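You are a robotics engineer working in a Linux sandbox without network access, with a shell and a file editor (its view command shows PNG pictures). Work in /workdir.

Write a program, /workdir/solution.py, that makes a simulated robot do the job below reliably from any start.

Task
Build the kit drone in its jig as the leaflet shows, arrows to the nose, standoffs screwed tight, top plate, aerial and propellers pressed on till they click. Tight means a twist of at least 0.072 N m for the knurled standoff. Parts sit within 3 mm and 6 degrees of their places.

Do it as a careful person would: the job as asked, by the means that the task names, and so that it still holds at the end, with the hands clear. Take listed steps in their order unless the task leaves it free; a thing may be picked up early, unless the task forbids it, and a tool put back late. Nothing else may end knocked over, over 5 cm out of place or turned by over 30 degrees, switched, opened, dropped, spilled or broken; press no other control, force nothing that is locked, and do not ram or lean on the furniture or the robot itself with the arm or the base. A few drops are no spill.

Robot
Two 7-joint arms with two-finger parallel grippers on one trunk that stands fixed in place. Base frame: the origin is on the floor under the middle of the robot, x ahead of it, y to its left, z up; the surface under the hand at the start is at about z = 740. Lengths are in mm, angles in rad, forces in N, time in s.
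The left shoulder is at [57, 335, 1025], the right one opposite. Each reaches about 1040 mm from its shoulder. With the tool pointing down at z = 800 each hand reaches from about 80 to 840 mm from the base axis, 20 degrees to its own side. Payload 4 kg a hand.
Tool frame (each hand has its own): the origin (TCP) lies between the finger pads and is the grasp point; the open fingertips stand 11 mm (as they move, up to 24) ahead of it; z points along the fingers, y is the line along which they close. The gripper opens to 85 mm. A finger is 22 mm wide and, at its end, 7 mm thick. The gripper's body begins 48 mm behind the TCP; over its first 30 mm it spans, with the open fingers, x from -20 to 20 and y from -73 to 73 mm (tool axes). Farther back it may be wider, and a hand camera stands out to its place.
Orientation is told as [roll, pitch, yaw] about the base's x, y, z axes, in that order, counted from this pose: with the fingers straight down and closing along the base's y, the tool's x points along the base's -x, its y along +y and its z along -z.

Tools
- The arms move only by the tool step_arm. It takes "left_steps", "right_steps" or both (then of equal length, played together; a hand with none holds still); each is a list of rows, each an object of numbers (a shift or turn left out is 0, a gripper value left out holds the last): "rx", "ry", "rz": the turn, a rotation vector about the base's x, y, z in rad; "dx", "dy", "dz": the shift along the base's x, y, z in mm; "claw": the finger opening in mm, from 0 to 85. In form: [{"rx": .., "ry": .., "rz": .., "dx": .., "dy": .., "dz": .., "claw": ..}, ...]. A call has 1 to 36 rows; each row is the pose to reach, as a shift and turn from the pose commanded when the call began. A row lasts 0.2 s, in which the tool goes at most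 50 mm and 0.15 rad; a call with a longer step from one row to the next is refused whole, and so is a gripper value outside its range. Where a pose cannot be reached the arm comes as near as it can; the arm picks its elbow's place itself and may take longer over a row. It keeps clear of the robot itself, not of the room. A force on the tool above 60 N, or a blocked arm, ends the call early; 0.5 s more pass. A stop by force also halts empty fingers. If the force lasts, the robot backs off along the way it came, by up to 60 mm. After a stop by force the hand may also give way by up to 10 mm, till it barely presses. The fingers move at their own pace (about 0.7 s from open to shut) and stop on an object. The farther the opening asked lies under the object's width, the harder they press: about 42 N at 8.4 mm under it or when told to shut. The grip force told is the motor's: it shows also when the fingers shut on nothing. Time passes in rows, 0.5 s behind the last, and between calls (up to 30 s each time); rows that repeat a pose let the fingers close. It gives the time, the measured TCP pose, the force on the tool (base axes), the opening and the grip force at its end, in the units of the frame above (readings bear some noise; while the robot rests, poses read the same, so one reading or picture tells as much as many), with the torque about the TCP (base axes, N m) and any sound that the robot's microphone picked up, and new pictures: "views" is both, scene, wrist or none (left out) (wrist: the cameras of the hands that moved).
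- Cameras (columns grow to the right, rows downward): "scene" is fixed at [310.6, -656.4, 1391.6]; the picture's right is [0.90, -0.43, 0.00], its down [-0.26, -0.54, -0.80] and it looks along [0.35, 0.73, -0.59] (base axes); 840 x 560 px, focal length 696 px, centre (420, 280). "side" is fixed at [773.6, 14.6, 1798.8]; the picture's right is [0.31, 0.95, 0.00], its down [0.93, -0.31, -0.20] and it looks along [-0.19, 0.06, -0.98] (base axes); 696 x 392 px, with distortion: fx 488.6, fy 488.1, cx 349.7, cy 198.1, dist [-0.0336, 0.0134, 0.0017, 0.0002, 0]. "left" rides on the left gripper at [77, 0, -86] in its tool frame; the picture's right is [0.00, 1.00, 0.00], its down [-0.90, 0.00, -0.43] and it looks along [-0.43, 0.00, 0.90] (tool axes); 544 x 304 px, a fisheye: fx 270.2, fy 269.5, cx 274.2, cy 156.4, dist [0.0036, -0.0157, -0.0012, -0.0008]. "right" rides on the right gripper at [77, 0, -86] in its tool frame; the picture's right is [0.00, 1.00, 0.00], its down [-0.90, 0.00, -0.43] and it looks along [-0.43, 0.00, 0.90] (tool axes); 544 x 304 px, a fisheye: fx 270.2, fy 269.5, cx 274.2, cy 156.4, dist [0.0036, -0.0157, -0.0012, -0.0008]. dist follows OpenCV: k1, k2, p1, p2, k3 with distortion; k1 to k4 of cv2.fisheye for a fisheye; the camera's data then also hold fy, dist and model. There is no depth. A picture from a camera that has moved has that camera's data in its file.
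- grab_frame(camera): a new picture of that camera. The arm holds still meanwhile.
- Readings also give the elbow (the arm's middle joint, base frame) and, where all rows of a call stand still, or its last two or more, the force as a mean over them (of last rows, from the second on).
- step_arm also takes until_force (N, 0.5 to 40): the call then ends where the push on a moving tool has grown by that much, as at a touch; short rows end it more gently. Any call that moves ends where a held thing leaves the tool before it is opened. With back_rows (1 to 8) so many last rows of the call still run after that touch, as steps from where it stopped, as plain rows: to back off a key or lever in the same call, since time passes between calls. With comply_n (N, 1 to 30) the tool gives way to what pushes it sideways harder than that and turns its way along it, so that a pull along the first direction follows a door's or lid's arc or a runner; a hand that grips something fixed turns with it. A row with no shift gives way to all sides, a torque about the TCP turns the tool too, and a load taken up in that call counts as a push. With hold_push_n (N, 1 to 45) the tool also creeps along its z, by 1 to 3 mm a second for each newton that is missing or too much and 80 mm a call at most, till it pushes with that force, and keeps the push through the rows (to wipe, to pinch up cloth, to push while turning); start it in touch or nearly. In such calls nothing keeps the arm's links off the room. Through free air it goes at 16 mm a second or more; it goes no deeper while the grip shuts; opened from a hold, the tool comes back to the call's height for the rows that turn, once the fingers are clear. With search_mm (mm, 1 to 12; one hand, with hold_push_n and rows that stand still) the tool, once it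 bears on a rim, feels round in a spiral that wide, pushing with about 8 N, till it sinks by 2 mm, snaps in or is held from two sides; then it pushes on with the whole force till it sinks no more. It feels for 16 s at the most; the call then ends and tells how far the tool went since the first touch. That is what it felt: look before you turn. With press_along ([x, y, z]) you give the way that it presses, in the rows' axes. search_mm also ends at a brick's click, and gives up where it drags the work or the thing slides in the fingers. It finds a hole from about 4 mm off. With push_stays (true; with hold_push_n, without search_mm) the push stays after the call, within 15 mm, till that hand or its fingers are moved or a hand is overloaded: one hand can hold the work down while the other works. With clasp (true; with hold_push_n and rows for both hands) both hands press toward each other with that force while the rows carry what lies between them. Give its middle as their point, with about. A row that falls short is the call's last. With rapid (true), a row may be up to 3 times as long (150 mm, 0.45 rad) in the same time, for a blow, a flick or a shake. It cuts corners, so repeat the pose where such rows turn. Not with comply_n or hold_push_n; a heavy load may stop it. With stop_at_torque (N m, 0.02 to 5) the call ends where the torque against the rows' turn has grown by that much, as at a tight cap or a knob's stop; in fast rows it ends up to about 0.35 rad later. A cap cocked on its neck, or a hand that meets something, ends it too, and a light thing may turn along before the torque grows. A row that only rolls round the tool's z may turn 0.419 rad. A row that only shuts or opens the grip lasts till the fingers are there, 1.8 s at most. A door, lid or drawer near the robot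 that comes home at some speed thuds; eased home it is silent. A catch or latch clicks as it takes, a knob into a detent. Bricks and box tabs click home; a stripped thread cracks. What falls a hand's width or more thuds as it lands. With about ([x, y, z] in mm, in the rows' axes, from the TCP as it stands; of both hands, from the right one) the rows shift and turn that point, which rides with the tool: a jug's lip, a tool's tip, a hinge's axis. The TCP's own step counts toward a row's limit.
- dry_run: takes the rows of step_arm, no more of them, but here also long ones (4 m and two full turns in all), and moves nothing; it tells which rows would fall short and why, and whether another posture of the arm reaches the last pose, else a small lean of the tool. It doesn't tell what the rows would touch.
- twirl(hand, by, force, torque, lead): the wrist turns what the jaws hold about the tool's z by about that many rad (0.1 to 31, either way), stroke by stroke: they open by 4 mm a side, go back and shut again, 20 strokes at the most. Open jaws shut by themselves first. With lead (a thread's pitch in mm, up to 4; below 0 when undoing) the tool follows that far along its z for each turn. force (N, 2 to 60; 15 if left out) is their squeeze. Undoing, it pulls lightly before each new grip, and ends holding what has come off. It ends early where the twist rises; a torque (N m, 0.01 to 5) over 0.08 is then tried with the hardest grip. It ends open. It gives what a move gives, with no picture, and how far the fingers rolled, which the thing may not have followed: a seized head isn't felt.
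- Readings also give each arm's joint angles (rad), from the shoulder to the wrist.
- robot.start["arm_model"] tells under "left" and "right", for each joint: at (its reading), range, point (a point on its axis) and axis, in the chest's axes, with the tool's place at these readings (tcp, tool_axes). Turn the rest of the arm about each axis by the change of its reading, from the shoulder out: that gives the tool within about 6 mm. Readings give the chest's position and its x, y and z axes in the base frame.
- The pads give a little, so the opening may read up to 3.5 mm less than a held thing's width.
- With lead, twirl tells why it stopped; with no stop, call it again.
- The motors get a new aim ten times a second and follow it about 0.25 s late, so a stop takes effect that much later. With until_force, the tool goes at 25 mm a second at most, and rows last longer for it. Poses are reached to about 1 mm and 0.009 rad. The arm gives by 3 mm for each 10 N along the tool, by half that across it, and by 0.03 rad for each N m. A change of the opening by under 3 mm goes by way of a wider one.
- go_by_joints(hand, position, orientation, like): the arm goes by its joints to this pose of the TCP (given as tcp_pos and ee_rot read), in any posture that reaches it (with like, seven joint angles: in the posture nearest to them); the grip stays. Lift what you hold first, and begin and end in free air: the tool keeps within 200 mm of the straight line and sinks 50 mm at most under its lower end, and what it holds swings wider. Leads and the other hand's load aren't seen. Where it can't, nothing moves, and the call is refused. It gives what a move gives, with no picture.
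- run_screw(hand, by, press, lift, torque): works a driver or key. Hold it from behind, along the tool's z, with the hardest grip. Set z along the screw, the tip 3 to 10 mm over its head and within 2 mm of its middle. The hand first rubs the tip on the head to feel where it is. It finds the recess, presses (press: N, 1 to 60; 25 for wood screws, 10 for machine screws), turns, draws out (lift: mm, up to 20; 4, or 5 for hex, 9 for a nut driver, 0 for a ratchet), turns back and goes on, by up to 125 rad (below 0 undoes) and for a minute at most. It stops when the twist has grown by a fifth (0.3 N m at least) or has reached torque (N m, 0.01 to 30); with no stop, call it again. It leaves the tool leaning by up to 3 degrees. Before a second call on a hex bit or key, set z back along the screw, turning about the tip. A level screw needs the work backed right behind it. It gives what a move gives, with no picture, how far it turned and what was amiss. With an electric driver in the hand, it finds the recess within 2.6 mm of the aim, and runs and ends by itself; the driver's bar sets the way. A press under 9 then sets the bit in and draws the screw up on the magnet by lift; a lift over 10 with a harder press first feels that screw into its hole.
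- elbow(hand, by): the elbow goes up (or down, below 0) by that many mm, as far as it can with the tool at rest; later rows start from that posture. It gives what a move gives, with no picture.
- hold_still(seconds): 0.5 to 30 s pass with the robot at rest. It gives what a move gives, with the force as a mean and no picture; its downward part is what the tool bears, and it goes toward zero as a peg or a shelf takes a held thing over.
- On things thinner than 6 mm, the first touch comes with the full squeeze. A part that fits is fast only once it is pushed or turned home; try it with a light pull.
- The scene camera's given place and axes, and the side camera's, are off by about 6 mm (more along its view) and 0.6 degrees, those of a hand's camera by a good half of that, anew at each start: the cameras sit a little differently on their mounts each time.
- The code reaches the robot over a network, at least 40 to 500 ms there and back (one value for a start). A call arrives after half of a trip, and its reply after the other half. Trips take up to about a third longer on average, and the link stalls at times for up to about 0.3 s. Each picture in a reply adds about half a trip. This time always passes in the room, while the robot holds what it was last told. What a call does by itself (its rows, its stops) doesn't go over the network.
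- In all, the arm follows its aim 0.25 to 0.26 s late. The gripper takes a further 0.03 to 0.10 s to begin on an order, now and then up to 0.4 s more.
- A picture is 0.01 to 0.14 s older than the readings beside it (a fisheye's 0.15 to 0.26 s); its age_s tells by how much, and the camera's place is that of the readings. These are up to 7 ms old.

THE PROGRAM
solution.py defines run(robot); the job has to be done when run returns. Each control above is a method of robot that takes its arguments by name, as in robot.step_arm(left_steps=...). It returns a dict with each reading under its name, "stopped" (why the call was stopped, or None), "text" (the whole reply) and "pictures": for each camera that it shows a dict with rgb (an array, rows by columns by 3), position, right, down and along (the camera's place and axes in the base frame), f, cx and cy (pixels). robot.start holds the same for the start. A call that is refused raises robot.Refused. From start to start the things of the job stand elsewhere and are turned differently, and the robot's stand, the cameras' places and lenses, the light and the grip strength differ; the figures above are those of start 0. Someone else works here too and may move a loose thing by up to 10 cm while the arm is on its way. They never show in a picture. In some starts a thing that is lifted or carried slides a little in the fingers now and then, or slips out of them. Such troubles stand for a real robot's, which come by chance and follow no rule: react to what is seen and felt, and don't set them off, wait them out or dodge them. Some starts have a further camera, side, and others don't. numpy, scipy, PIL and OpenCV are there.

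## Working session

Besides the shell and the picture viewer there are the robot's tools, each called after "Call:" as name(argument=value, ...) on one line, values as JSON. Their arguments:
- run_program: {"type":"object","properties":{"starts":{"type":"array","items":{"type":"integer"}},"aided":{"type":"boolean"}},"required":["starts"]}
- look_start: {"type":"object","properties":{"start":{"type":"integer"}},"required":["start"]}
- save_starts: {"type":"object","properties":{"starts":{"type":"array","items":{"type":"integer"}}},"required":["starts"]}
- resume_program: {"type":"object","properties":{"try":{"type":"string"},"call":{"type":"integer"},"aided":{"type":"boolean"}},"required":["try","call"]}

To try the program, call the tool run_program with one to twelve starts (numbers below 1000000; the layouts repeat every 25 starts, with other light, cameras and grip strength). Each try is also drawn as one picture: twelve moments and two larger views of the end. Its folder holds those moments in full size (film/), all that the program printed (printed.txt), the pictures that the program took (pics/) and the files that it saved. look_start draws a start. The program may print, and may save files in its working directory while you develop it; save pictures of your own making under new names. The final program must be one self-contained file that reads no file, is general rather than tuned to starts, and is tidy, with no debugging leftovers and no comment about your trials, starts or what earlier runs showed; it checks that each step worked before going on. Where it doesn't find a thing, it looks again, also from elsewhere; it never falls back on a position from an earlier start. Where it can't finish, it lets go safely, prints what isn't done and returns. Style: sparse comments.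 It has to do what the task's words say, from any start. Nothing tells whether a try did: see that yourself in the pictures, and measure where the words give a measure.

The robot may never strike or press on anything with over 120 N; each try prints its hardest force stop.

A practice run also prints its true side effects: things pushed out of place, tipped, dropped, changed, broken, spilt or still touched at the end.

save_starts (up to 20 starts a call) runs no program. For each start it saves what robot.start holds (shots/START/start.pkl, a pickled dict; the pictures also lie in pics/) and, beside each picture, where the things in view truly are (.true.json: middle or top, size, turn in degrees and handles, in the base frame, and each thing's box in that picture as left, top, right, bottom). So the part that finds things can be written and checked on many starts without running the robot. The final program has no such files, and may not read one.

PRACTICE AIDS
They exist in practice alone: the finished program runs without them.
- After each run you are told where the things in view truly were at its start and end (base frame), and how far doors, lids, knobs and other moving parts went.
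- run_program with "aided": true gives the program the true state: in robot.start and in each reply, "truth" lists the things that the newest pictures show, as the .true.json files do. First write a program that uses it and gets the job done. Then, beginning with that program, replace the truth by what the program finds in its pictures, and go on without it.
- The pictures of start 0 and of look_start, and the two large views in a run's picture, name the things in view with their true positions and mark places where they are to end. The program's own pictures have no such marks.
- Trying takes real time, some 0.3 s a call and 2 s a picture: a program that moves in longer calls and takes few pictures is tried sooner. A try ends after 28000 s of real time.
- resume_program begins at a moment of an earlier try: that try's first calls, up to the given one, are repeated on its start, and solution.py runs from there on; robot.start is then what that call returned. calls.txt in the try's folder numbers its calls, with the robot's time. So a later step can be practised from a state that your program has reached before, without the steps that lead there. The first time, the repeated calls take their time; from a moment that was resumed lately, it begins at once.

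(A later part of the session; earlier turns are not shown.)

```bash
cd /workdir; cat src/h_build.py
```

```text
# ---------------------------------------------------------------- taking hold

PITCHES = (0, 0.15, -0.15, 0.3, -0.3, 0.45, -0.45, 0.62, -0.62, 0.785, -0.785)


class Grip:
    """A hold on a part: where the tool takes it, its pose in the tool frame, its width, and the room it needs."""

    def __init__(self, part, take, held, width, span, cost):
        self.part, self.take, self.held, self.width, self.span, self.cost = part, take, held, width, span, cost

    def tool(self, T):
        return T @ inverse(self.held)


def pinches(part, sites):
    """The grips on a part as it lies. A blade turns flat between the pads and rolls its propeller with it."""
    shape = part.kind.shape
    floor = apply(part.pose, shape.corners)[:, 2].min() + 1.2
    for (middle, axis, width, bite), sign, pitch in itertools.product(sites, (1, -1), PITCHES):
        T, span = part.pose, width
        y, at = sign * T[:3, :3] @ axis, apply(T, middle)
        if not width:
            across = unit(np.cross(T[:3, 0], Z))
            across *= np.sign(across @ y)
            T, y, span = pose(at, turn(swing(y, across))) @ pose(-at) @ T, across, round(3 + 13 * abs(y[2]))
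        if abs(y[2]) > 0.62:
            continue
        z = unit(y * y[2] - Z)
        R = np.column_stack([np.cross(y, z), y, z]) @ turn(Y * pitch)
        for corner in (7, 0) if abs(pitch) > 0.7 else (7,):
            tip = at + R @ (corner * np.clip(R[2, 0] / 0.6, -1, 1), 0, bite)
            lowest = tip[2] - 11.2 * abs(R[2, 0])
            tip += z / z[2] * max(at[2] + bite * z[2] - lowest, floor - lowest + (width / 2 + 11) * abs(y[2]))
            take = pose(tip - R[:, 2] * fingertip(width), R)
            if gap(hand_boxes(span + 2, span + 7), take, apply(part.pose, shape.cloud)) > -2 * (not width):
                held = inverse(take) @ T
                hidden = ramp(-apply(held, shape.middle)[0], 10, 60)
                again = sum(ramp(norm(offset(held, old) / [20, 20, 20, 1, 1, 1]), 0.6, 0) for old in part.tried)
                yield Grip(part, take, held, width, span, 1.2 * abs(pitch) + 2 * abs(y[2]) + hidden + 0.5 * again)


def laid(grip):
    """The pose in which a held part is left on the origin, as nearly upright as the hand can lean."""
    shape, lean = grip.part.kind.shape, swing(-Z, grip.held[:3, 2])
    tool = pose(rot=DOWN @ turn(-unit(lean) * min(norm(lean), 0.79)))
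    T = tool @ grip.held
    low = min(apply(T, shape.corners)[:, 2].min(),
              apply(tool, box_corners(hand_boxes(grip.width + 2, grip.width + 7)))[:, 2].min() - 1)
    return pose(-np.r_[apply(T, shape.middle)[:2], low]) @ T


def layings(grip, spots):
    T = laid(grip)
    return [flat(*spot, yaw) @ T for spot in spots for yaw in np.arange(12) * np.pi / 6]


class Room:
    """Judges tool poses by the arm's reach and by the room that the things about leave for the hand."""

    def __init__(self, bench, part):
        self.floor, self.cloud, self.rough, self.known = bench.floor, bench.cloud(part), bench.rough, {}

    def judge(self, T, width):
        """The cost of opening the fingers here, and how wide to open them."""
        key = (width, *T.round(2).ravel())
            self.known[key] = np.inf, width + 7
            cloud = self.cloud[norm(self.cloud - T[:3, 3]) < 160]
            for extra, cost in ((14, 0), (10, 0.1), (7, 0.3), (4, 1)):
                boxes = hand_boxes(width + 2, width + extra)
                if apply(T, box_corners(boxes))[:, 2].min() > self.floor + 0.4 and gap(boxes, T, cloud) > 0.3:
                    tight = 1.5 * ramp(gap(boxes, T, cloud - 3 * Z), 3, 0)
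                    cost += tight + 1.5 * ramp(gap(boxes[:6], T, self.rough), 12, -30)
                    cost += 0.5 * ramp(gap(boxes[6:], T, self.rough), 3, -4)
                    self.known[key] = min(self.known[key], (cost, width + extra))
                    if not tight:
                        break

    def cost(self, hand, T, width):
        strain = max(hand.strain(T), hand.strain(raised(T, 30))) + 3 * ramp(T[1, 3] * hand.side, -180, -330)
        return strain + self.judge(T, width)[0] if strain < np.inf else strain


def plan(bench, grips, goals_for, most=np.inf):
    """The easiest hand, grip and goal, given the goals that each grip allows; None if all cost too much."""
    grips = list(grips)
    if not grips:
        return None
    room, best = Room(bench, grips[0].part), None
    starts = [(grip.cost + room.cost(hand, grip.take, grip.span) + 0.1 * hand.parked, hand, grip)
              for hand in bench.hands for grip in grips]
    for cost, hand, grip in sorted(starts, key=lambda start: start[0]):
        roll = hand.posture(grip.take)[2]
        cost += 0.03 * abs(roll - hand.roll)
        for goal in goals_for(grip) if cost < most else ():
            T = grip.tool(goal)
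            total = cost + 0.03 * abs(hand.posture(T)[2] - roll)
            if total < most:
                total += room.cost(hand, T, grip.width)
                if total < most:
                    most, best = total, (hand, grip, goal)
    if best:  # DEV
        note("plan", grip.part.kind.name, best[0].name, f"{most:.2f} {best[1].cost:.2f} w={best[1].width}")  # DEV
    return best


# ---------------------------------------------------------------- building

PECKS = [(0, 0), (0, 0)] + [(r * np.cos(a), r * np.sin(a)) for r in (1.3, 2.4) for a in np.arange(6) * 2.4 + r]


class Seat:
    """A part's place in the jig. Below rim above it the part meets its guides; below engaged it is in them."""

    def __init__(self, kind, place, rim, engaged, force):
        self.kind, self.place, self.rim, self.engaged, self.force = kind, place, rim, engaged, force
        self.clicks = kind in (TOP, AERIAL, *PROPELLERS.values())


def build_order():
    paint = {corner: BLUE if corner[0] == corner[1] else ORANGE for corner in CORNERS}
    return [Seat(BOTTOM, pose(), 6, 1.5, 6),
            *(Seat(ARMS[paint[c]], arm_seat(*c), 15.7, 2, 12) for c in CORNERS),
            *(Seat(POST, arm_seat(*c, PLATE + ARM), 10.7, 6.2, 6) for c in CORNERS),
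            Seat(BOARDS[GREEN], pose(Z * PLATE), 18.7, 2, 10),
            Seat(BOARDS[RED], pose(Z * (PLATE + BOARD)), 10.7, 2, 10),
            Seat(CAMERA, pose((CRADLE_X, 0, PLATE)), 8.5, 2, 6),
            Seat(TOP, pose(Z * (PLATE + ARM + STANDOFF + 0.5)), 6.5, 3, 8),
            Seat(AERIAL, pose((SOCKET_X, 0, SOCKET - 9)), 9, 7.4, 4),
            *(Seat(PROPELLERS[paint[c]], arm_seat(*c) @ pose((ARM_LENGTH, 0, BELL)), 10.7, 6.5, 4)
              for c in sorted(CORNERS, key=lambda c: paint[c] == BLUE))]


class Builder(Bench):
    def holding(self, hand):
        return abs(hand.opening - hand.load.width) < 4

    def close_on(self, hand, grip):
        """Shuts the fingers on a part and notes how it lies in them."""
        hand.grip(grip.width - 9)
        if abs(hand.opening - grip.width) > 4:
            raise Setback(f"the fingers did not close well on the {grip.part.kind.name}")
        miss = offset(pose(), inverse(hand.tool) @ grip.take) * [1, 0, 1, 0, 1, 0]
        grip.held, hand.load = nudged(pose(), miss) @ grip.held, grip

    def pick(self, hand, grip):
        part, shape, T = grip.part, grip.part.kind.shape, grip.take
        self.park(self.other(hand))
        self.travel(hand, raised(T, 50), Room(self, part).judge(T, grip.span)[1])
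        view = hand.look()
        seen, support = fit([view], shape, part.pose, RESTING, self.beside(part), (4, 2))
        note("hover", part.kind.name, f"{support:.2f}", offset(part.pose, seen) * DEG)  # DEV
        if support < 0.2 or norm(apply(seen, shape.middle) - part.middle) > 2.5:
            raise Setback(f"the {part.kind.name} has moved")
        part.tried.append(grip.held)
        if hand.move(T, stride=5, until_force=4)["stopped"] and not hand.near(T, 2, 0.03):
            raise Setback(f"a finger met something beside the {part.kind.name}")
        self.close_on(hand, grip)
        grip.first = self.in_hand(hand)
        if hand.move(raised(hand.order, 25), stride=5, until_force=15)["stopped"] or not self.holding(hand):
            raise Setback(f"the {part.kind.name} did not come up")

    def in_hand(self, hand):
        """The held part's pose in the tool frame, as the hand's own camera shows it."""
        view, grip = hand.look(), hand.load
        T, support = fit([view], grip.part.kind.shape, view.tool @ grip.held, (2, 1, 0.03, 0.003, 0.1, 0.1),
                         reaches=(6, 3, 2), axes=view.tool[:3, :3])
        note("inhand", grip.part.kind.name, f"{support:.2f}", offset(grip.held, inverse(view.tool) @ T) * DEG, view.n)  # DEV
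        DEV['held'](view.n, grip.part.kind.name, grip.held)  # DEV
        return inverse(view.tool) @ T

    def let_go(self, hand):
        grip = hand.load
        grip.part.pose, hand.load = hand.tool @ grip.held, None
        hand.grip(Room(self, grip.part).judge(raised(hand.tool, 1), grip.width)[1])
        for _ in range(3 * (abs(hand.tool[2, 1]) > 0.3)):
            hand.move(hand.order @ pose(Z * -5))
            hand.grip(hand.opening + 9)
        hand.move(hand.order @ pose(Z * -35), stride=9)

    def ease_off(self, hand):
        """Takes the push off the tool, which has been bent up and outward by it."""
        push = hand.read("contact_force")[2]
        if push > 2:
            hand.play([raised(hand.order, 0.6 * push)])

    def put_down(self, hand, goal):
        T = hand.load.tool(goal)
        self.travel(hand, raised(T, 20))
        hand.move(raised(T, -1), stride=2.5, until_force=3)
        self.ease_off(hand)
        self.let_go(hand)

    def lay_aside(self, hand):
        """Puts what the hand holds on a free spot, upright if it can."""
        grip = hand.load
        grip.part.pose, room = hand.tool @ grip.held, Room(self, grip.part)
        self.put_down(hand, min(layings(grip, self.free_spots(grip.part)), key=lambda T: room.cost(
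            hand, grip.tool(T), grip.width) + 0.1 * abs(hand.posture(grip.tool(T))[2] - hand.roll)))

    def fetch(self, part):
        """Brings a part that is awkward to take onto a free spot, upright."""
        grips, spots, middle = list(pinches(part, part.kind.fetches)), self.free_spots(part), part.kind.shape.middle
        for grip in grips:
            T = laid(grip)
            grip.cost += 4 * norm(swing(T[:3, 2], Z)) + abs(apply(T, middle)[2] - middle[2]) / 8
        way = plan(self, grips, lambda grip: layings(grip, spots))
        if way is None:
            raise Setback(f"there is no way to take the {part.kind.name}")
        hand, grip, goal = way
        self.pick(hand, grip)
        self.put_down(hand, goal)
        part.tried.clear()

    def insert(self, hand, seat, goal):
        """Lowers the held part into its guides, feeling for them if it lands on their rim."""
        grip = hand.load
        T = grip.tool(goal)
        self.travel(hand, raised(T, seat.rim + 12))
        now = self.in_hand(hand)
        for shift in PECKS:
            P = pose((*shift, 0)) @ T
            hand.move(raised(P, seat.rim + 3), stride=4, until_force=seat.force)
            reply = hand.move(raised(P, -3), stride=1.2, until_force=seat.force)
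            if not self.holding(hand):
                raise Setback(f"the {seat.kind.name} slipped out of the fingers")
            height = offset(T, hand.tool)[2]
            note("peck", seat.kind.name, np.array(shift), offset(T, hand.tool)[:3], hand.read("contact_force"), reply.get("heard"))  # DEV
            if height < seat.engaged:
                return
            hand.move(raised(P, seat.rim + 3))
        raise Setback(f"the {seat.kind.name} did not go in")

    def press(self, hand, clicks, most):
        """Pushes straight down in small steps until one more click has been heard."""
        spot = hand.tool[:2, 3]
        for _ in range(14):
            force = hand.read("contact_force")
            if force[2] > most or self.link.clicks > clicks:
                break
            shift = (spot - hand.tool[:2, 3] + 0.3 * force[:2] * (norm(force[:2]) > 1.5)
                     - 0.6 * unit(spot - hand.shoulder[:2]) * (force[2] > 2))
            hand.play([pose((*shift, -3)) @ hand.order])
        return self.link.clicks > clicks

    def screw(self, part, goal):
        """Spins a standoff down its stud in long strokes, then tightens it."""
        T = aim(goal[:3, 3] + Z * (15 + fingertip(12)), 0)
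        hand = min(self.hands, key=lambda h: h.strain(h.rolled(T, np.pi)) + 0.3 * h.parked)
        T = hand.rolled(T, 2 * np.pi - 0.5)
        self.park(self.other(hand))
        self.travel(hand, raised(T, 30), 22)
        if hand.move(T, stride=5, until_force=4)["stopped"] and not hand.near(T, 2, 0.03):
            raise Setback("a finger met something beside the standoff")
        stroke = [hand.order @ flat(0, 0, 0, 0.405 * k) for k in range(14)]
        for count in range(12):
            if hand.play([hand.order @ inverse(stroke[0]) @ P for P in stroke], 8.5, stop_at_torque=0.04)["stopped"]:
                break
            hand.play([pose(offset(hand.order, T)[:3] * (k == 0)) @ hand.order for k in (0,)], 19)
            hand.play([hand.order @ inverse(stroke[-1]) @ P for P in stroke[-2::-1]])
        reply = self.link.call("twirl", hand=hand.name, by=10, force=20, torque=0.11, lead=0.8)
        note("screw", count, reply["stopped"])  # DEV
        hand.follow()
        hand.move(raised(hand.order, 35), stride=12)
        return "torque asked" in reply["text"]

    def inspect(self, part, goal):
        """Measures a placed part, and tells whether it sits where it should."""
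        point = apply(goal, part.kind.shape.middle)
        hand = self.nearest_hand(point)
        views = self.look_twice(hand, point)
        score, T = Search(part.kind, views, self.things(part), self.table).measure(goal, views)
        miss = offset(goal, T) * [1, 1, 1, 1, 1, bool(part.kind.spin)]
        note("inspect", part.kind.name, f"{score:.2f}", miss * DEG)  # DEV
        part.pose = T
        return score > LIKELY and norm(miss[:3]) < 2 and norm(miss[3:]) < 0.09

    def target(self, seat):
        """A seat's pose on the table; a propeller's follows its motor, which is measured anew."""
        goal = self.jig @ seat.place
        if seat.kind in PROPELLERS.values():
            arm = min((p for p in self.parts if p.kind in ARMS.values()), key=lambda p: norm(p.middle - goal[:3, 3]))
            views = self.look_twice(self.nearest_hand(goal[:3, 3]), goal[:3, 3], 70)
            arm.pose = fit(views, arm.kind.shape, arm.pose, LEVEL, self.beside(arm))[0]
            note("motor", offset(goal, arm.pose @ pose((ARM_LENGTH, 0, BELL))) * DEG)  # DEV
            goal[:2, 3] = apply(arm.pose, (ARM_LENGTH, 0, BELL))[:2]
        return goal

    def attempt(self, seat, goal):
        """One try at filling a seat. Tells whether it is filled."""
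        kind = seat.kind
        goals = [goal @ flat(0, 0, 0, yaw) for yaw in np.arange(0, 6.2, kind.spin or np.pi / 8)]
        loose = [part for part in self.parts if part.kind is kind and not part.fitted]
        if not loose:
            self.take_stock(self.overview(self.random.uniform(-50, 20)))
            return False
        part = min(loose, key=lambda p: norm(p.middle - goal[:3, 3]))
        way = plan(self, pinches(part, kind.grips), lambda _: goals, 3)
        hand = way[0] if way else self.nearest_hand(part.middle)
        self.locate(part, hand, hand.posture(way[1].tool(part.pose))[2] if way else None)
        way = (part.upright or kind is AERIAL) and plan(self, pinches(part, kind.grips), lambda _: goals, 2.5 if kind is not AERIAL else np.inf)
        if not way:
            self.fetch(part)
            return False
        hand, grip, goal = way
        self.pick(hand, grip)
        clicks = self.link.clicks
        self.insert(hand, seat, goal)
        fast = seat.clicks and self.press(hand, clicks, 21)
        self.ease_off(hand)
        self.let_go(hand)
        if kind is POST:
            fast = self.screw(part, goal)
        part.fitted = (self.inspect(part, goal) and not seat.clicks and kind is not POST) or fast
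        return part.fitted

    def recover(self):
        """Leaves both hands empty and clear of the work."""
        for hand in self.hands:
            if hand.load and not self.holding(hand):
                part = hand.load.part
                part.pose, hand.load = hand.tool @ hand.load.held, None
                part.pose[2, 3] = self.floor + 5
            if hand.load:
                self.lay_aside(hand)
            elif hand.tool[2, 3] < self.floor + 110:
                hand.grip(hand.opening + 6)
                hand.move(raised(hand.order, 40), stride=12)

    def install(self, seat):
        goal = self.target(seat)
        for _ in range(8):
            try:
                if self.attempt(seat, goal):
                    return True
            except Setback as setback:
                print(f"Trying again: {setback}.")
                note("SETBACK", setback)  # DEV
                self.recover()
        return False


def run(robot):
    builder = Builder(robot)
    builder.random = np.random.default_rng(0)
    if not restore(builder):  # DEV
        builder.set_up()
    for k, seat in enumerate(build_order()):
        if k < sum(p.fitted for p in builder.parts):  # DEV
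            continue  # DEV
        checkpoint(builder, k)  # DEV
        if not builder.install(seat):
            print("not done:", seat.kind.name)
            break
    for hand in builder.hands:
        builder.park(hand)
    print("done", sum(p.fitted for p in builder.parts), DEV['t'], time.time() - DEV['t0'], time.process_time())  # DEV
```

```bash
cd /workdir; cat src/a_geom.py src/b_shape.py src/c_parts.py
```

```text
"""Builds the racing drone kit in its jig, finding every part with the hand cameras."""
import functools
import itertools

import cv2
import numpy as np
from scipy import ndimage
from scipy.spatial import ConvexHull
from scipy.spatial.transform import Rotation

X, Y, Z = np.eye(3)
HANDS = ("left", "right")
CORNERS = ((1, 1), (1, -1), (-1, 1), (-1, -1))


# ---------------------------------------------------------------- geometry

def turn(vector):
    return cv2.Rodrigues(np.array(vector, float))[0]


def rotvec(matrix):
    return Rotation.from_matrix(matrix).as_rotvec()


def norm(v):
    return np.sqrt(np.einsum("...i,...i", v, v))


def unit(v):
    return v / (norm(v)[..., None] + 1e-20)


def ramp(v, low, high):
    return np.clip((v - low) / (high - low), 0, 1)


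def pose(at=(0, 0, 0), rot=np.eye(3)):
    T = np.eye(4)
    T[:3, :3], T[:3, 3] = rot, at
    return T


def flat(x, y, z, yaw=0.0):
    return pose((x, y, z), turn(Z * yaw))


def inverse(T):
    return pose(-T[:3, 3] @ T[:3, :3], T[:3, :3].T)


def apply(T, points):
    return np.asarray(points, float) @ T[:3, :3].T + T[:3, 3]


def raised(T, dz):
    return pose(Z * dz) @ T


def heading(T):
    return np.arctan2(T[1, 0] - T[0, 1], T[0, 0] + T[1, 1])


def nudged(T, step):
    return pose(T[:3, 3] + step[:3], turn(step[3:]) @ T[:3, :3])


def offset(A, B):
    """The shift and turn that take pose A to pose B."""
    return np.r_[B[:3, 3] - A[:3, 3], rotvec(B[:3, :3] @ A[:3, :3].T)]


def swing(a, b):
    """The shortest turn from one unit vector to another, as a rotation vector."""
    return unit(np.cross(a, b) + 1e-9 * X) * np.arccos(np.clip(a @ b, -1, 1))


# ---------------------------------------------------------------- solid models

(ANY, HOLE, CARBON, BLACK, STEEL, WHITE, GOLD, WOOD, MAT,
 YELLOW, BLUE, ORANGE, PURPLE, RED, GREEN, HAND) = range(16)


def lathe(paint, x, y, *rings, sides=20):
    """A convex solid of revolution from (radius, height) rings."""
    a = np.arange(sides) * 2 * np.pi / sides
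    grow = 1 + (np.pi / sides) ** 2 / 4
    return np.array([(x + r * grow * np.cos(t), y + r * grow * np.sin(t), z)
                     for r, z in rings for t in a]), paint


def rod(paint, x, y, r, z0, z1, sides=20):
    return lathe(paint, x, y, (r, z0), (r, z1), sides=sides)


def pin(x, y, r, z0, z1):
    return lathe(STEEL, x, y, (r, z0), (r, z1 - 1.5 * r), (0.45 * r, z1), sides=12)


def slab(paint, outline, z0, z1):
    return np.array([(x, y, z) for z in (z0, z1) for x, y in outline], float), paint


def box(paint, x0, x1, y0, y1, z0, z1):
    return slab(paint, ((x0, y0), (x1, y0), (x1, y1), (x0, y1)), z0, z1)


def arrow(paint, tail, neck, tip, shaft, head, z):
    return [box(paint, tail, neck + 0.5, -shaft, shaft, z - 0.2, z),
            slab(paint, ((neck, -head), (tip, 0), (neck, head)), z - 0.2, z)]


def moved(T, solid):
    return apply(T, solid[0]), solid[1]


class Shape:
    """A union of painted convex solids, with sample points on its edges and skin."""

    def __init__(self, solids, spacing=1.5):
        self.solids, self.corners = solids, np.concatenate([v for v, _ in solids])
        self.paints = np.array([paint for _, paint in solids])
        low, high = self.corners.min(0), self.corners.max(0)
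        self.middle = (low + high) / 2
        self.radius = norm(self.corners - self.middle).max()
        rng = np.random.default_rng(0)
        planes, ends, faces, triangles, first = [], [], [], [], 0
        for v, _ in solids:
            hull = ConvexHull(v)
            planes.append(np.unique(hull.equations.round(6) + 0.0, axis=0))
            triangles.append(v[hull.simplices])
            normals = hull.equations[:, :3]
            for k in range(3):
                other = hull.neighbors[:, k]
                real = (other > np.arange(len(other))) & ((normals * normals[other]).sum(1) < 0.9999)
                ends.append(np.delete(hull.simplices, k, 1)[real] + first)
                faces.append(np.stack([normals, normals[other]], 1)[real])
            first += len(v)
        self.owner = np.repeat(np.arange(len(planes)), [len(p) for p in planes])
        self.planes = np.concatenate(planes)

        ends, faces = np.concatenate(ends), np.concatenate(faces)
        span = self.corners[ends[:, 1]] - self.corners[ends[:, 0]]
        count = np.ceil(norm(span) / spacing).astype(int)
        which = np.repeat(np.arange(len(ends)), count)
        share = np.concatenate([(np.arange(n) + 0.5) / n for n in count])
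        self.edge_at = self.corners[ends[which, 0]] + span[which] * share[:, None]
        self.edge_span = (span / count[:, None])[which]
        self.edge_faces = faces[which]
        self.crease = (faces[which, 0] * faces[which, 1]).sum(1) < 0.75
        self.ends, self.share = ends[which], share  # DEV

        t = np.concatenate(triangles)
        area = norm(np.cross(t[:, 1] - t[:, 0], t[:, 2] - t[:, 0])) / 2
        pick = rng.choice(len(t), int(area.sum() / (2 * spacing ** 2)), p=area / area.sum())
        self.skin = np.einsum("nk,nkj->nj", rng.dirichlet((1, 1, 1), len(pick)), t[pick])
        cloud = np.r_[self.corners, self.edge_at, self.skin]
        self.cloud = cloud[np.unique(np.floor(cloud / (2 * spacing)), axis=0, return_index=True)[1]]

    def cast(self, T, eye, rays):
        """Distance, paint and surface normal where each unit ray first meets the shape."""
        depth, paint, normal = np.full(len(rays), np.inf), np.zeros(len(rays), int), np.zeros_like(rays)
        eye, rays = apply(inverse(T), eye), rays @ T[:3, :3]
        near = np.flatnonzero(norm(np.cross(rays, self.middle - eye)) < self.radius)
        height = self.planes[:, :3] @ eye + self.planes[:, 3]
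        outside = np.isin(self.owner, self.owner[height > 0])
        front, back = np.flatnonzero(height > 0), np.flatnonzero((height <= 0) & outside)
        if not len(near) or not len(front):
            return depth, paint, normal
        scaled = (-self.planes[:, :3] / np.where(height == 0, -1e-9, height)[:, None]).astype(np.float32)
        beams = rays[near].T.astype(np.float32)
        solids, starts = np.unique(self.owner[front], return_index=True)
        closeness = scaled[front] @ beams
        enter = np.array([part.min(0) for part in np.split(closeness, starts[1:])])
        starts = np.unique(self.owner[back], return_index=True)[1]
        leave = np.array([part.max(0) for part in np.split(scaled[back] @ beams, starts[1:])])
        enter[enter <= leave] = 0
        best = enter.max(0)
        hit = best > 0
        face = front[(closeness[:, hit] == best[hit]).argmax(0)]
        depth[near[hit]] = 1 / best[hit]
        paint[near[hit]] = self.paints[solids[enter[:, hit].argmax(0)]]
        normal[near[hit]] = self.planes[face, :3] @ T[:3, :3].T
        return depth, paint, normal

    @functools.lru_cache(None)
    def portrait(self, *toward):
        """Points, paints and weights of the shape seen from one side; a rim round it has negative weights."""
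        side, pitch = turn(swing(Z, unit(np.array(toward, float)))), (self.radius + 5) / 28
        grid = np.c_[np.mgrid[-28:29, -28:29].reshape(2, -1).T * pitch, np.full(57 * 57, -220)]
        eye, rays = self.middle + 220 * side[:, 2], unit(grid) @ side.T
        depth, paint, _ = self.cast(pose(), eye, rays)
        gap, nearest = ndimage.distance_transform_edt(np.isinf(depth).reshape(57, 57), return_indices=True)
        gap, nearest = gap.ravel() * pitch, (nearest[0] * 57 + nearest[1]).ravel()
        points, paints, weights, rng = [], [], [], np.random.default_rng(0)
        for p in np.unique(paint[paint > HOLE]):
            share = np.sqrt((paint == p).sum()) * (2 if p >= YELLOW or p == WHITE else 1)
            rim = (paint[nearest] == p) & (gap > 1.2) & (gap < 3 + pitch)
            for mask, total in ((paint == p, share), (rim, -0.7 * share * min(rim.sum() / 15, 1))):
                index = rng.permutation(np.flatnonzero(mask))[:70]
                points.append(eye + rays[index] * depth[nearest[index], None])
                paints += [p] * len(index)
                weights += [total / max(len(index), 1)] * len(index)
        weights = np.array(weights)
        return np.concatenate(points), np.array(paints), weights / weights.clip(0).sum()


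def cast_all(things, eye, rays):
    """Like Shape.cast for several placed shapes; also tells which one each ray met."""
    casts = [shape.cast(T, eye, rays) for shape, T in things]
    which, each = np.argmin([c[0] for c in casts], 0), np.arange(len(rays))
    return [np.array([c[k] for c in casts])[which, each] for k in range(3)] + [which]


def fingertip(opening):
    """How far the fingertips stand ahead of the TCP."""
    return 24.5 - 57.15 + np.sqrt(57.15 ** 2 - (opening / 2 - 5.5) ** 2)


def finger_solids(opening):
    tip, w, solids = fingertip(opening), opening / 2, []
    for s in (1, -1):
        for half, section in (
                (11.2, ((w, tip), (w + 7.5, tip), (w + 7.5, tip - 38), (w, tip - 38))),
                (8, ((w + 7, tip - 3), (w + 12, tip - 20), (w + 16, tip - 40), (w + 7, tip - 40))),
                (14, ((w + 1, tip - 38), (w + 30, tip - 42), (w + 33, tip - 54), (w + 1, tip - 54))),
                (20, ((w + 1, tip - 42), (w + 14, tip - 42), (25, -75), (3, -75))),
                (14, ((w + 18, tip - 46), (w + 32, tip - 50), (66 + w / 5, -66), (20, -75)))):
            solids.append((np.array([(x, s * y, z) for x in (half, -half) for y, z in section]), HAND))
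    return solids


def wall(paint, x0, x1, y0, y1, z0, z1, bevel):
    """A box whose top edges are bevelled."""
    dx, dy = np.sign(x1 - x0) * bevel, np.sign(y1 - y0) * bevel
    return np.r_[box(paint, x0, x1, y0, y1, z0, z1 - 1.4 * bevel)[0],
                 box(paint, x0 + dx, x1 - dx, y0 + dy, y1 - dy, z0, z1)[0][4:]], paint


# ---------------------------------------------------------------- the kit (mm; x to the nose, z up)

STUD, ARM_ANGLE, ARM_LENGTH, BOARD_PIN = (34, 19), np.radians(55), 76, 15.25
JIG_HEIGHT, PLATE, ARM, STANDOFF, BOARD, BELL, SOCKET = 10, 3, 5, 25.5, 8, 22.6, 17
CRADLE_X, SOCKET_X = 56, -64


def arm_seat(a, b, z=PLATE):
    return flat(a * STUD[0], b * STUD[1], z, np.arctan2(b * np.sin(ARM_ANGLE), a * np.cos(ARM_ANGLE)))


def jig_solids():
    solids = [box(WOOD, -99.5, 99.5, -107.5, 107.5, -JIG_HEIGHT, 0), *arrow(RED, 81, 88.9, 96.9, 2.4, 6.7, 0.1),
              wall(WOOD, 70.5, 77.1, -8, 8, 0, 6, 1.6), wall(WOOD, -76.4, -83, -7, 7, 0, 6, 1.6)]
    for s in (1, -1):
        solids += [wall(WOOD, x0, x1, s * y0, s * y1, 0, 6, 1.6)
                   for x0, x1, y0, y1 in ((-12, 12, 22.4, 30.1), (58, 69, 14.4, 21), (-74, -62, 10.4, 17))]
    for a, b in CORNERS:
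        solids.append(rod(CARBON, *apply(arm_seat(a, b), X * ARM_LENGTH)[:2], 11, 0, 2.2, 32))
    return solids


def tray_solids():
    solids = [box(WOOD, -96.7, 96.7, -67.5, 67.5, -6, 0)]
    for x, y in zip((-79, -41, -3, 35), (-54, -18, 18, 54)):
        solids += [rod(WOOD, x, 0, 5.5, 0, 10), pin(x, 0, 2, 10, 15), pin(79, y, 1.5, 0, 6.5)]
    return solids


def bottom_solids():
    solids = [box(CARBON, -34, 34, -22, 22, 0, PLATE), box(CARBON, -76, -30, -10, 10, 0, PLATE),
              box(CARBON, 30, 69.8, -14, 14, 0, PLATE),
              wall(YELLOW, 42.4, 46.2, -13.5, 13.5, PLATE, 11.5, 1.2),
              wall(YELLOW, 65.8, 69.6, -13.5, 13.5, PLATE, 6.5, 1.2),
              rod(YELLOW, SOCKET_X, 0, 6.9, PLATE, SOCKET), rod(HOLE, SOCKET_X, 0, 2.8, PLATE, SOCKET + 0.05)]
    for s in (1, -1):
        solids += [box(HOLE, -9, 9, s * 2.5, s * 9.5, -0.05, PLATE + 0.05),
                   wall(YELLOW, 46, 66, s * 9.8, s * 13.5, PLATE, 11.5, 1.2)]
    for a, b in CORNERS:
        root, peg = apply(arm_seat(a, b), [X * -6, X * 16])[:, :2]
        solids += [(np.r_[rod(CARBON, *root, 7.9, 0, PLATE)[0], rod(CARBON, *peg, 7.9, 0, PLATE)[0]], CARBON),
                   pin(a * STUD[0], b * STUD[1], 2.5, PLATE, 18.7), pin(*peg, 1.5, PLATE, 10.7),
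                   pin(a * BOARD_PIN, b * BOARD_PIN, 1.5, PLATE, 21.7)]
    return solids


def arm_solids(paint):
    solids = [slab(CARBON, [(x, s * y) for s in (1, -1) for x, y in ((-6.9, 7.85), (24, 7.85), (40, 5.6))], 0, 4.8),
              box(CARBON, 39, 70, -5.6, 5.6, 0, 4.8), rod(CARBON, ARM_LENGTH, 0, 13.2, 0, 4.8, 28),
              rod(BLACK, ARM_LENGTH, 0, 12.7, 4.8, 8.8, 28), rod(paint, ARM_LENGTH, 0, 12.55, 8.8, BELL, 28),
              pin(ARM_LENGTH, 0, 2.4, 22, 33.2), box(paint, 38.5, 59.3, -5.9, 5.9, -0.05, 6.7),
              box(WHITE, 25.1, 30.8, -3.3, 3.3, 4.8, 7.4), box(BLACK, 30.8, 38.5, -2.6, 2.6, 4.8, 6.2),
              rod(HOLE, 0, 0, 2.9, -0.05, 4.85, 16), rod(HOLE, 16, 0, 2, -0.05, 4.85, 12)]
    return solids + [rod(HOLE, ARM_LENGTH + 8 * np.cos(a), 8 * np.sin(a), 2.95, 20, BELL + 0.05, 12)
                     for a in np.arange(5) * 0.4 * np.pi]


def board_solids(paint):
    solids = [box(paint, -18.8, 18.8, -18.8, 18.8, 3, 5), box(WHITE, -18.4, -12.7, -5.9, 5.9, 5, 7.6),
              *arrow(WHITE, 0.5, 8, 15.5, 2.3, 6, 5.1)]
    for a, b in CORNERS:
        solids += [rod(STEEL, a * BOARD_PIN, b * BOARD_PIN, 3.45, 0, BOARD, 14),
                   rod(HOLE, a * BOARD_PIN, b * BOARD_PIN, 1.9, -0.05, BOARD + 0.05, 12)]
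    if paint == GREEN:
        return solids + [box(BLACK, x - 2.3, x + 2.3, s * 8.65, s * 13.35, 5, 5.6) for x in (-6, 0, 6) for s in (1, -1)]
    return solids + [box(BLACK, -10.6, -1.9, -4.55, 4.55, 5, 6), box(BLACK, -2, 2, -13, -9, 5, 6),
                     box(STEEL, -3.5, 3.5, 8.4, 14, 5, 7.2)]


def camera_solids():
    return [box(WHITE, -9.25, 9.25, -9.25, 9.25, 0, 18.7),
            moved(pose(Z * 11, turn(Y * np.pi / 2)), rod(BLACK, 0, 0, 6.2, 9, 17.5))]


def standoff_solids():
    return [rod(PURPLE, 0, 0, 5.92, 0, STANDOFF), pin(0, 0, 2.5, 24, 32.3), rod(HOLE, 0, 0, 2.8, -0.05, 5, 12)]


def top_solids():
    solids = [box(CARBON, -45.8, 61.5, -15, 15, 0.5, 2.8), box(CARBON, -25.5, 25.5, -13.7, 13.7, 2.8, 9),
              *arrow(WHITE, -12, 0, 12, 3.6, 9.8, 9.1)]
    for a, b in CORNERS:
        solids += [rod(YELLOW, a * STUD[0], b * STUD[1], 6.9, 0, 6.6),
                   rod(HOLE, a * STUD[0], b * STUD[1], 3, -0.05, 6.65, 16)]
    return solids + [box(HOLE, 43, 56.7, s * 3.1, s * 9.9, 0.45, 2.85) for s in (1, -1)]


def aerial_solids():
    return [rod(GOLD, 0, 0, 2.5, 0, 10, 12), rod(RED, 0, 0, 4.9, 10, 25.7), rod(BLACK, 0, 0, 1.8, 25, 56, 12),
            lathe(RED, 0, 0, (7.8, 54.4), (7.8, 70.3), (6.5, 71.8))]


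BLADE = ((6, 2.9, 6.8, -2.4, 4.4), (12, 5.4, 7.2, -5, 2.7), (18, 6.4, 7.8, -7.4, 1.8), (24, 7.2, 8, -6.7, 2),
         (34, 8.3, 7.7, -3.8, 2.8), (44, 8.7, 6.8, -1.3, 3.8), (51, 8, 6.3, -0.2, 4.3), (55, 5, 5.6, 0.1, 4.5),
         (57, 0.9, 5, 0.3, 4.8))


def propeller_solids(paint):
    side = 1 if paint == BLUE else -1
    ribs = [[(x, side * y0, z0 + d) for d in (-0.4, 0.4)] + [(x, side * y1, z1 + d) for d in (-0.2, 0.2)]
            for x, y0, z0, y1, z1 in BLADE]
    blades = [(np.array(a + b) * (s, s, 1), paint) for a, b in zip(ribs, ribs[1:]) for s in (1, -1)]
    return [rod(paint, 0, 0, 6.85, 0, 10), rod(HOLE, 0, 0, 2.7, -0.05, 10.05, 16)] + blades


def around(x, z, width, bite, count=8):
    """Pinch sites all round an upright cylinder: middle, closing axis, width, and how far the tips go past."""
    return [((x, 0, z), turn(Z * a) @ Y, width, bite) for a in np.arange(count) * np.pi / count]


def blade_sites(side):
    return [((s * x, s * side * y, 5.2), unit(np.array([0, -0.36 * s * side, 1])), 0, 5)
            for x, y in ((26, 0.7), (35, 2.3), (44, 3.7)) for s in (1, -1)]


class Kind:
    """A sort of part: its model, telltale paint, the sides it can lie on, and where it can be pinched."""

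    def __init__(self, name, solids, key, lying, grips, fetches=(), spin=2 * np.pi):
        self.name, self.shape, self.key, self.spin = name, Shape(solids), key, spin
        self.rests = [turn(swing(unit(np.array(down, float)), -Z)) for down in (-Z, *lying)]
        self.grips, self.fetches = grips, [*grips, *fetches]


BOTTOM = Kind("bottom plate", bottom_solids(), YELLOW, [Z], around(SOCKET_X, 12, 14, 5),
              [((CRADLE_X, 0, 7.5), Y, 27.5, 4), ((0, 0, 2), Y, 44, 1.2)])
TOP = Kind("top plate", top_solids(), YELLOW, [Z], [((0, 0, 6.5), X, 52, 2.7), ((0, 0, 6.5), Y, 28, 2.7)],
           [((0, 0, 2), Y, 30, 5)])
ARMS = {paint: Kind(f"{name} arm", arm_solids(paint), paint, [Y, -Y, (-0.3, 0.6, 0.8), (-0.3, -0.6, 0.8)],
                    [((49, 0, 4), Y, 12, 2.8)], [*around(ARM_LENGTH, 15, 25.2, 7), ((49, 0, 3.3), Z, 6.7, 5)])
        for paint, name in ((BLUE, "blue"), (ORANGE, "orange"))}
PROPELLERS = {paint: Kind(f"{name} propeller", propeller_solids(paint), paint, [Z, Y, (0, 1, 1), (0, 1, -1)],
                          [((0, 0, 6), Y, 13.7, 4.5)], blade_sites(1 if paint == BLUE else -1), np.pi)
              for paint, name in ((BLUE, "blue"), (ORANGE, "orange"))}
BOARDS = {paint: Kind(name, board_solids(paint), paint, [Z], [((0, 0, 4), X, 37.6, 2.5)],
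                      [((0, 0, 4), Y, 37.6, 2.5), *(((*at[:2], 4), Z, 8, 5) for at in np.r_[[X, Y, -X, -Y]] * 14)])
          for paint, name in ((GREEN, "motor board"), (RED, "flight controller"))}
AERIAL = Kind("aerial", aerial_solids(), RED, [(1, 0, -0.07)], around(0, 63, 15.6, 7), around(0, 18, 9.8, 4), spin=0)
POST = Kind("standoff", standoff_solids(), PURPLE, [X], around(0, 18, 12, 6), spin=0)
CAMERA = Kind("camera", camera_solids(), WHITE, [Y, -Y, Z, -X], [((0, 0, 14.5), Y, 19, 4.5)],
              [((0, 0, 9.4), Y, 19, 6), ((0, 0, 9.4), Z, 19, 6), ((4, 0, 12), X, 26.8, 6)])
KIT = {BOTTOM: 1, TOP: 1, **dict.fromkeys([*ARMS.values(), *PROPELLERS.values()], 2),
       AERIAL: 1, **dict.fromkeys(BOARDS.values(), 1), POST: 4, CAMERA: 1}
JIG, TRAY = Shape(jig_solids(), 3), Shape(tray_solids(), 2)
```

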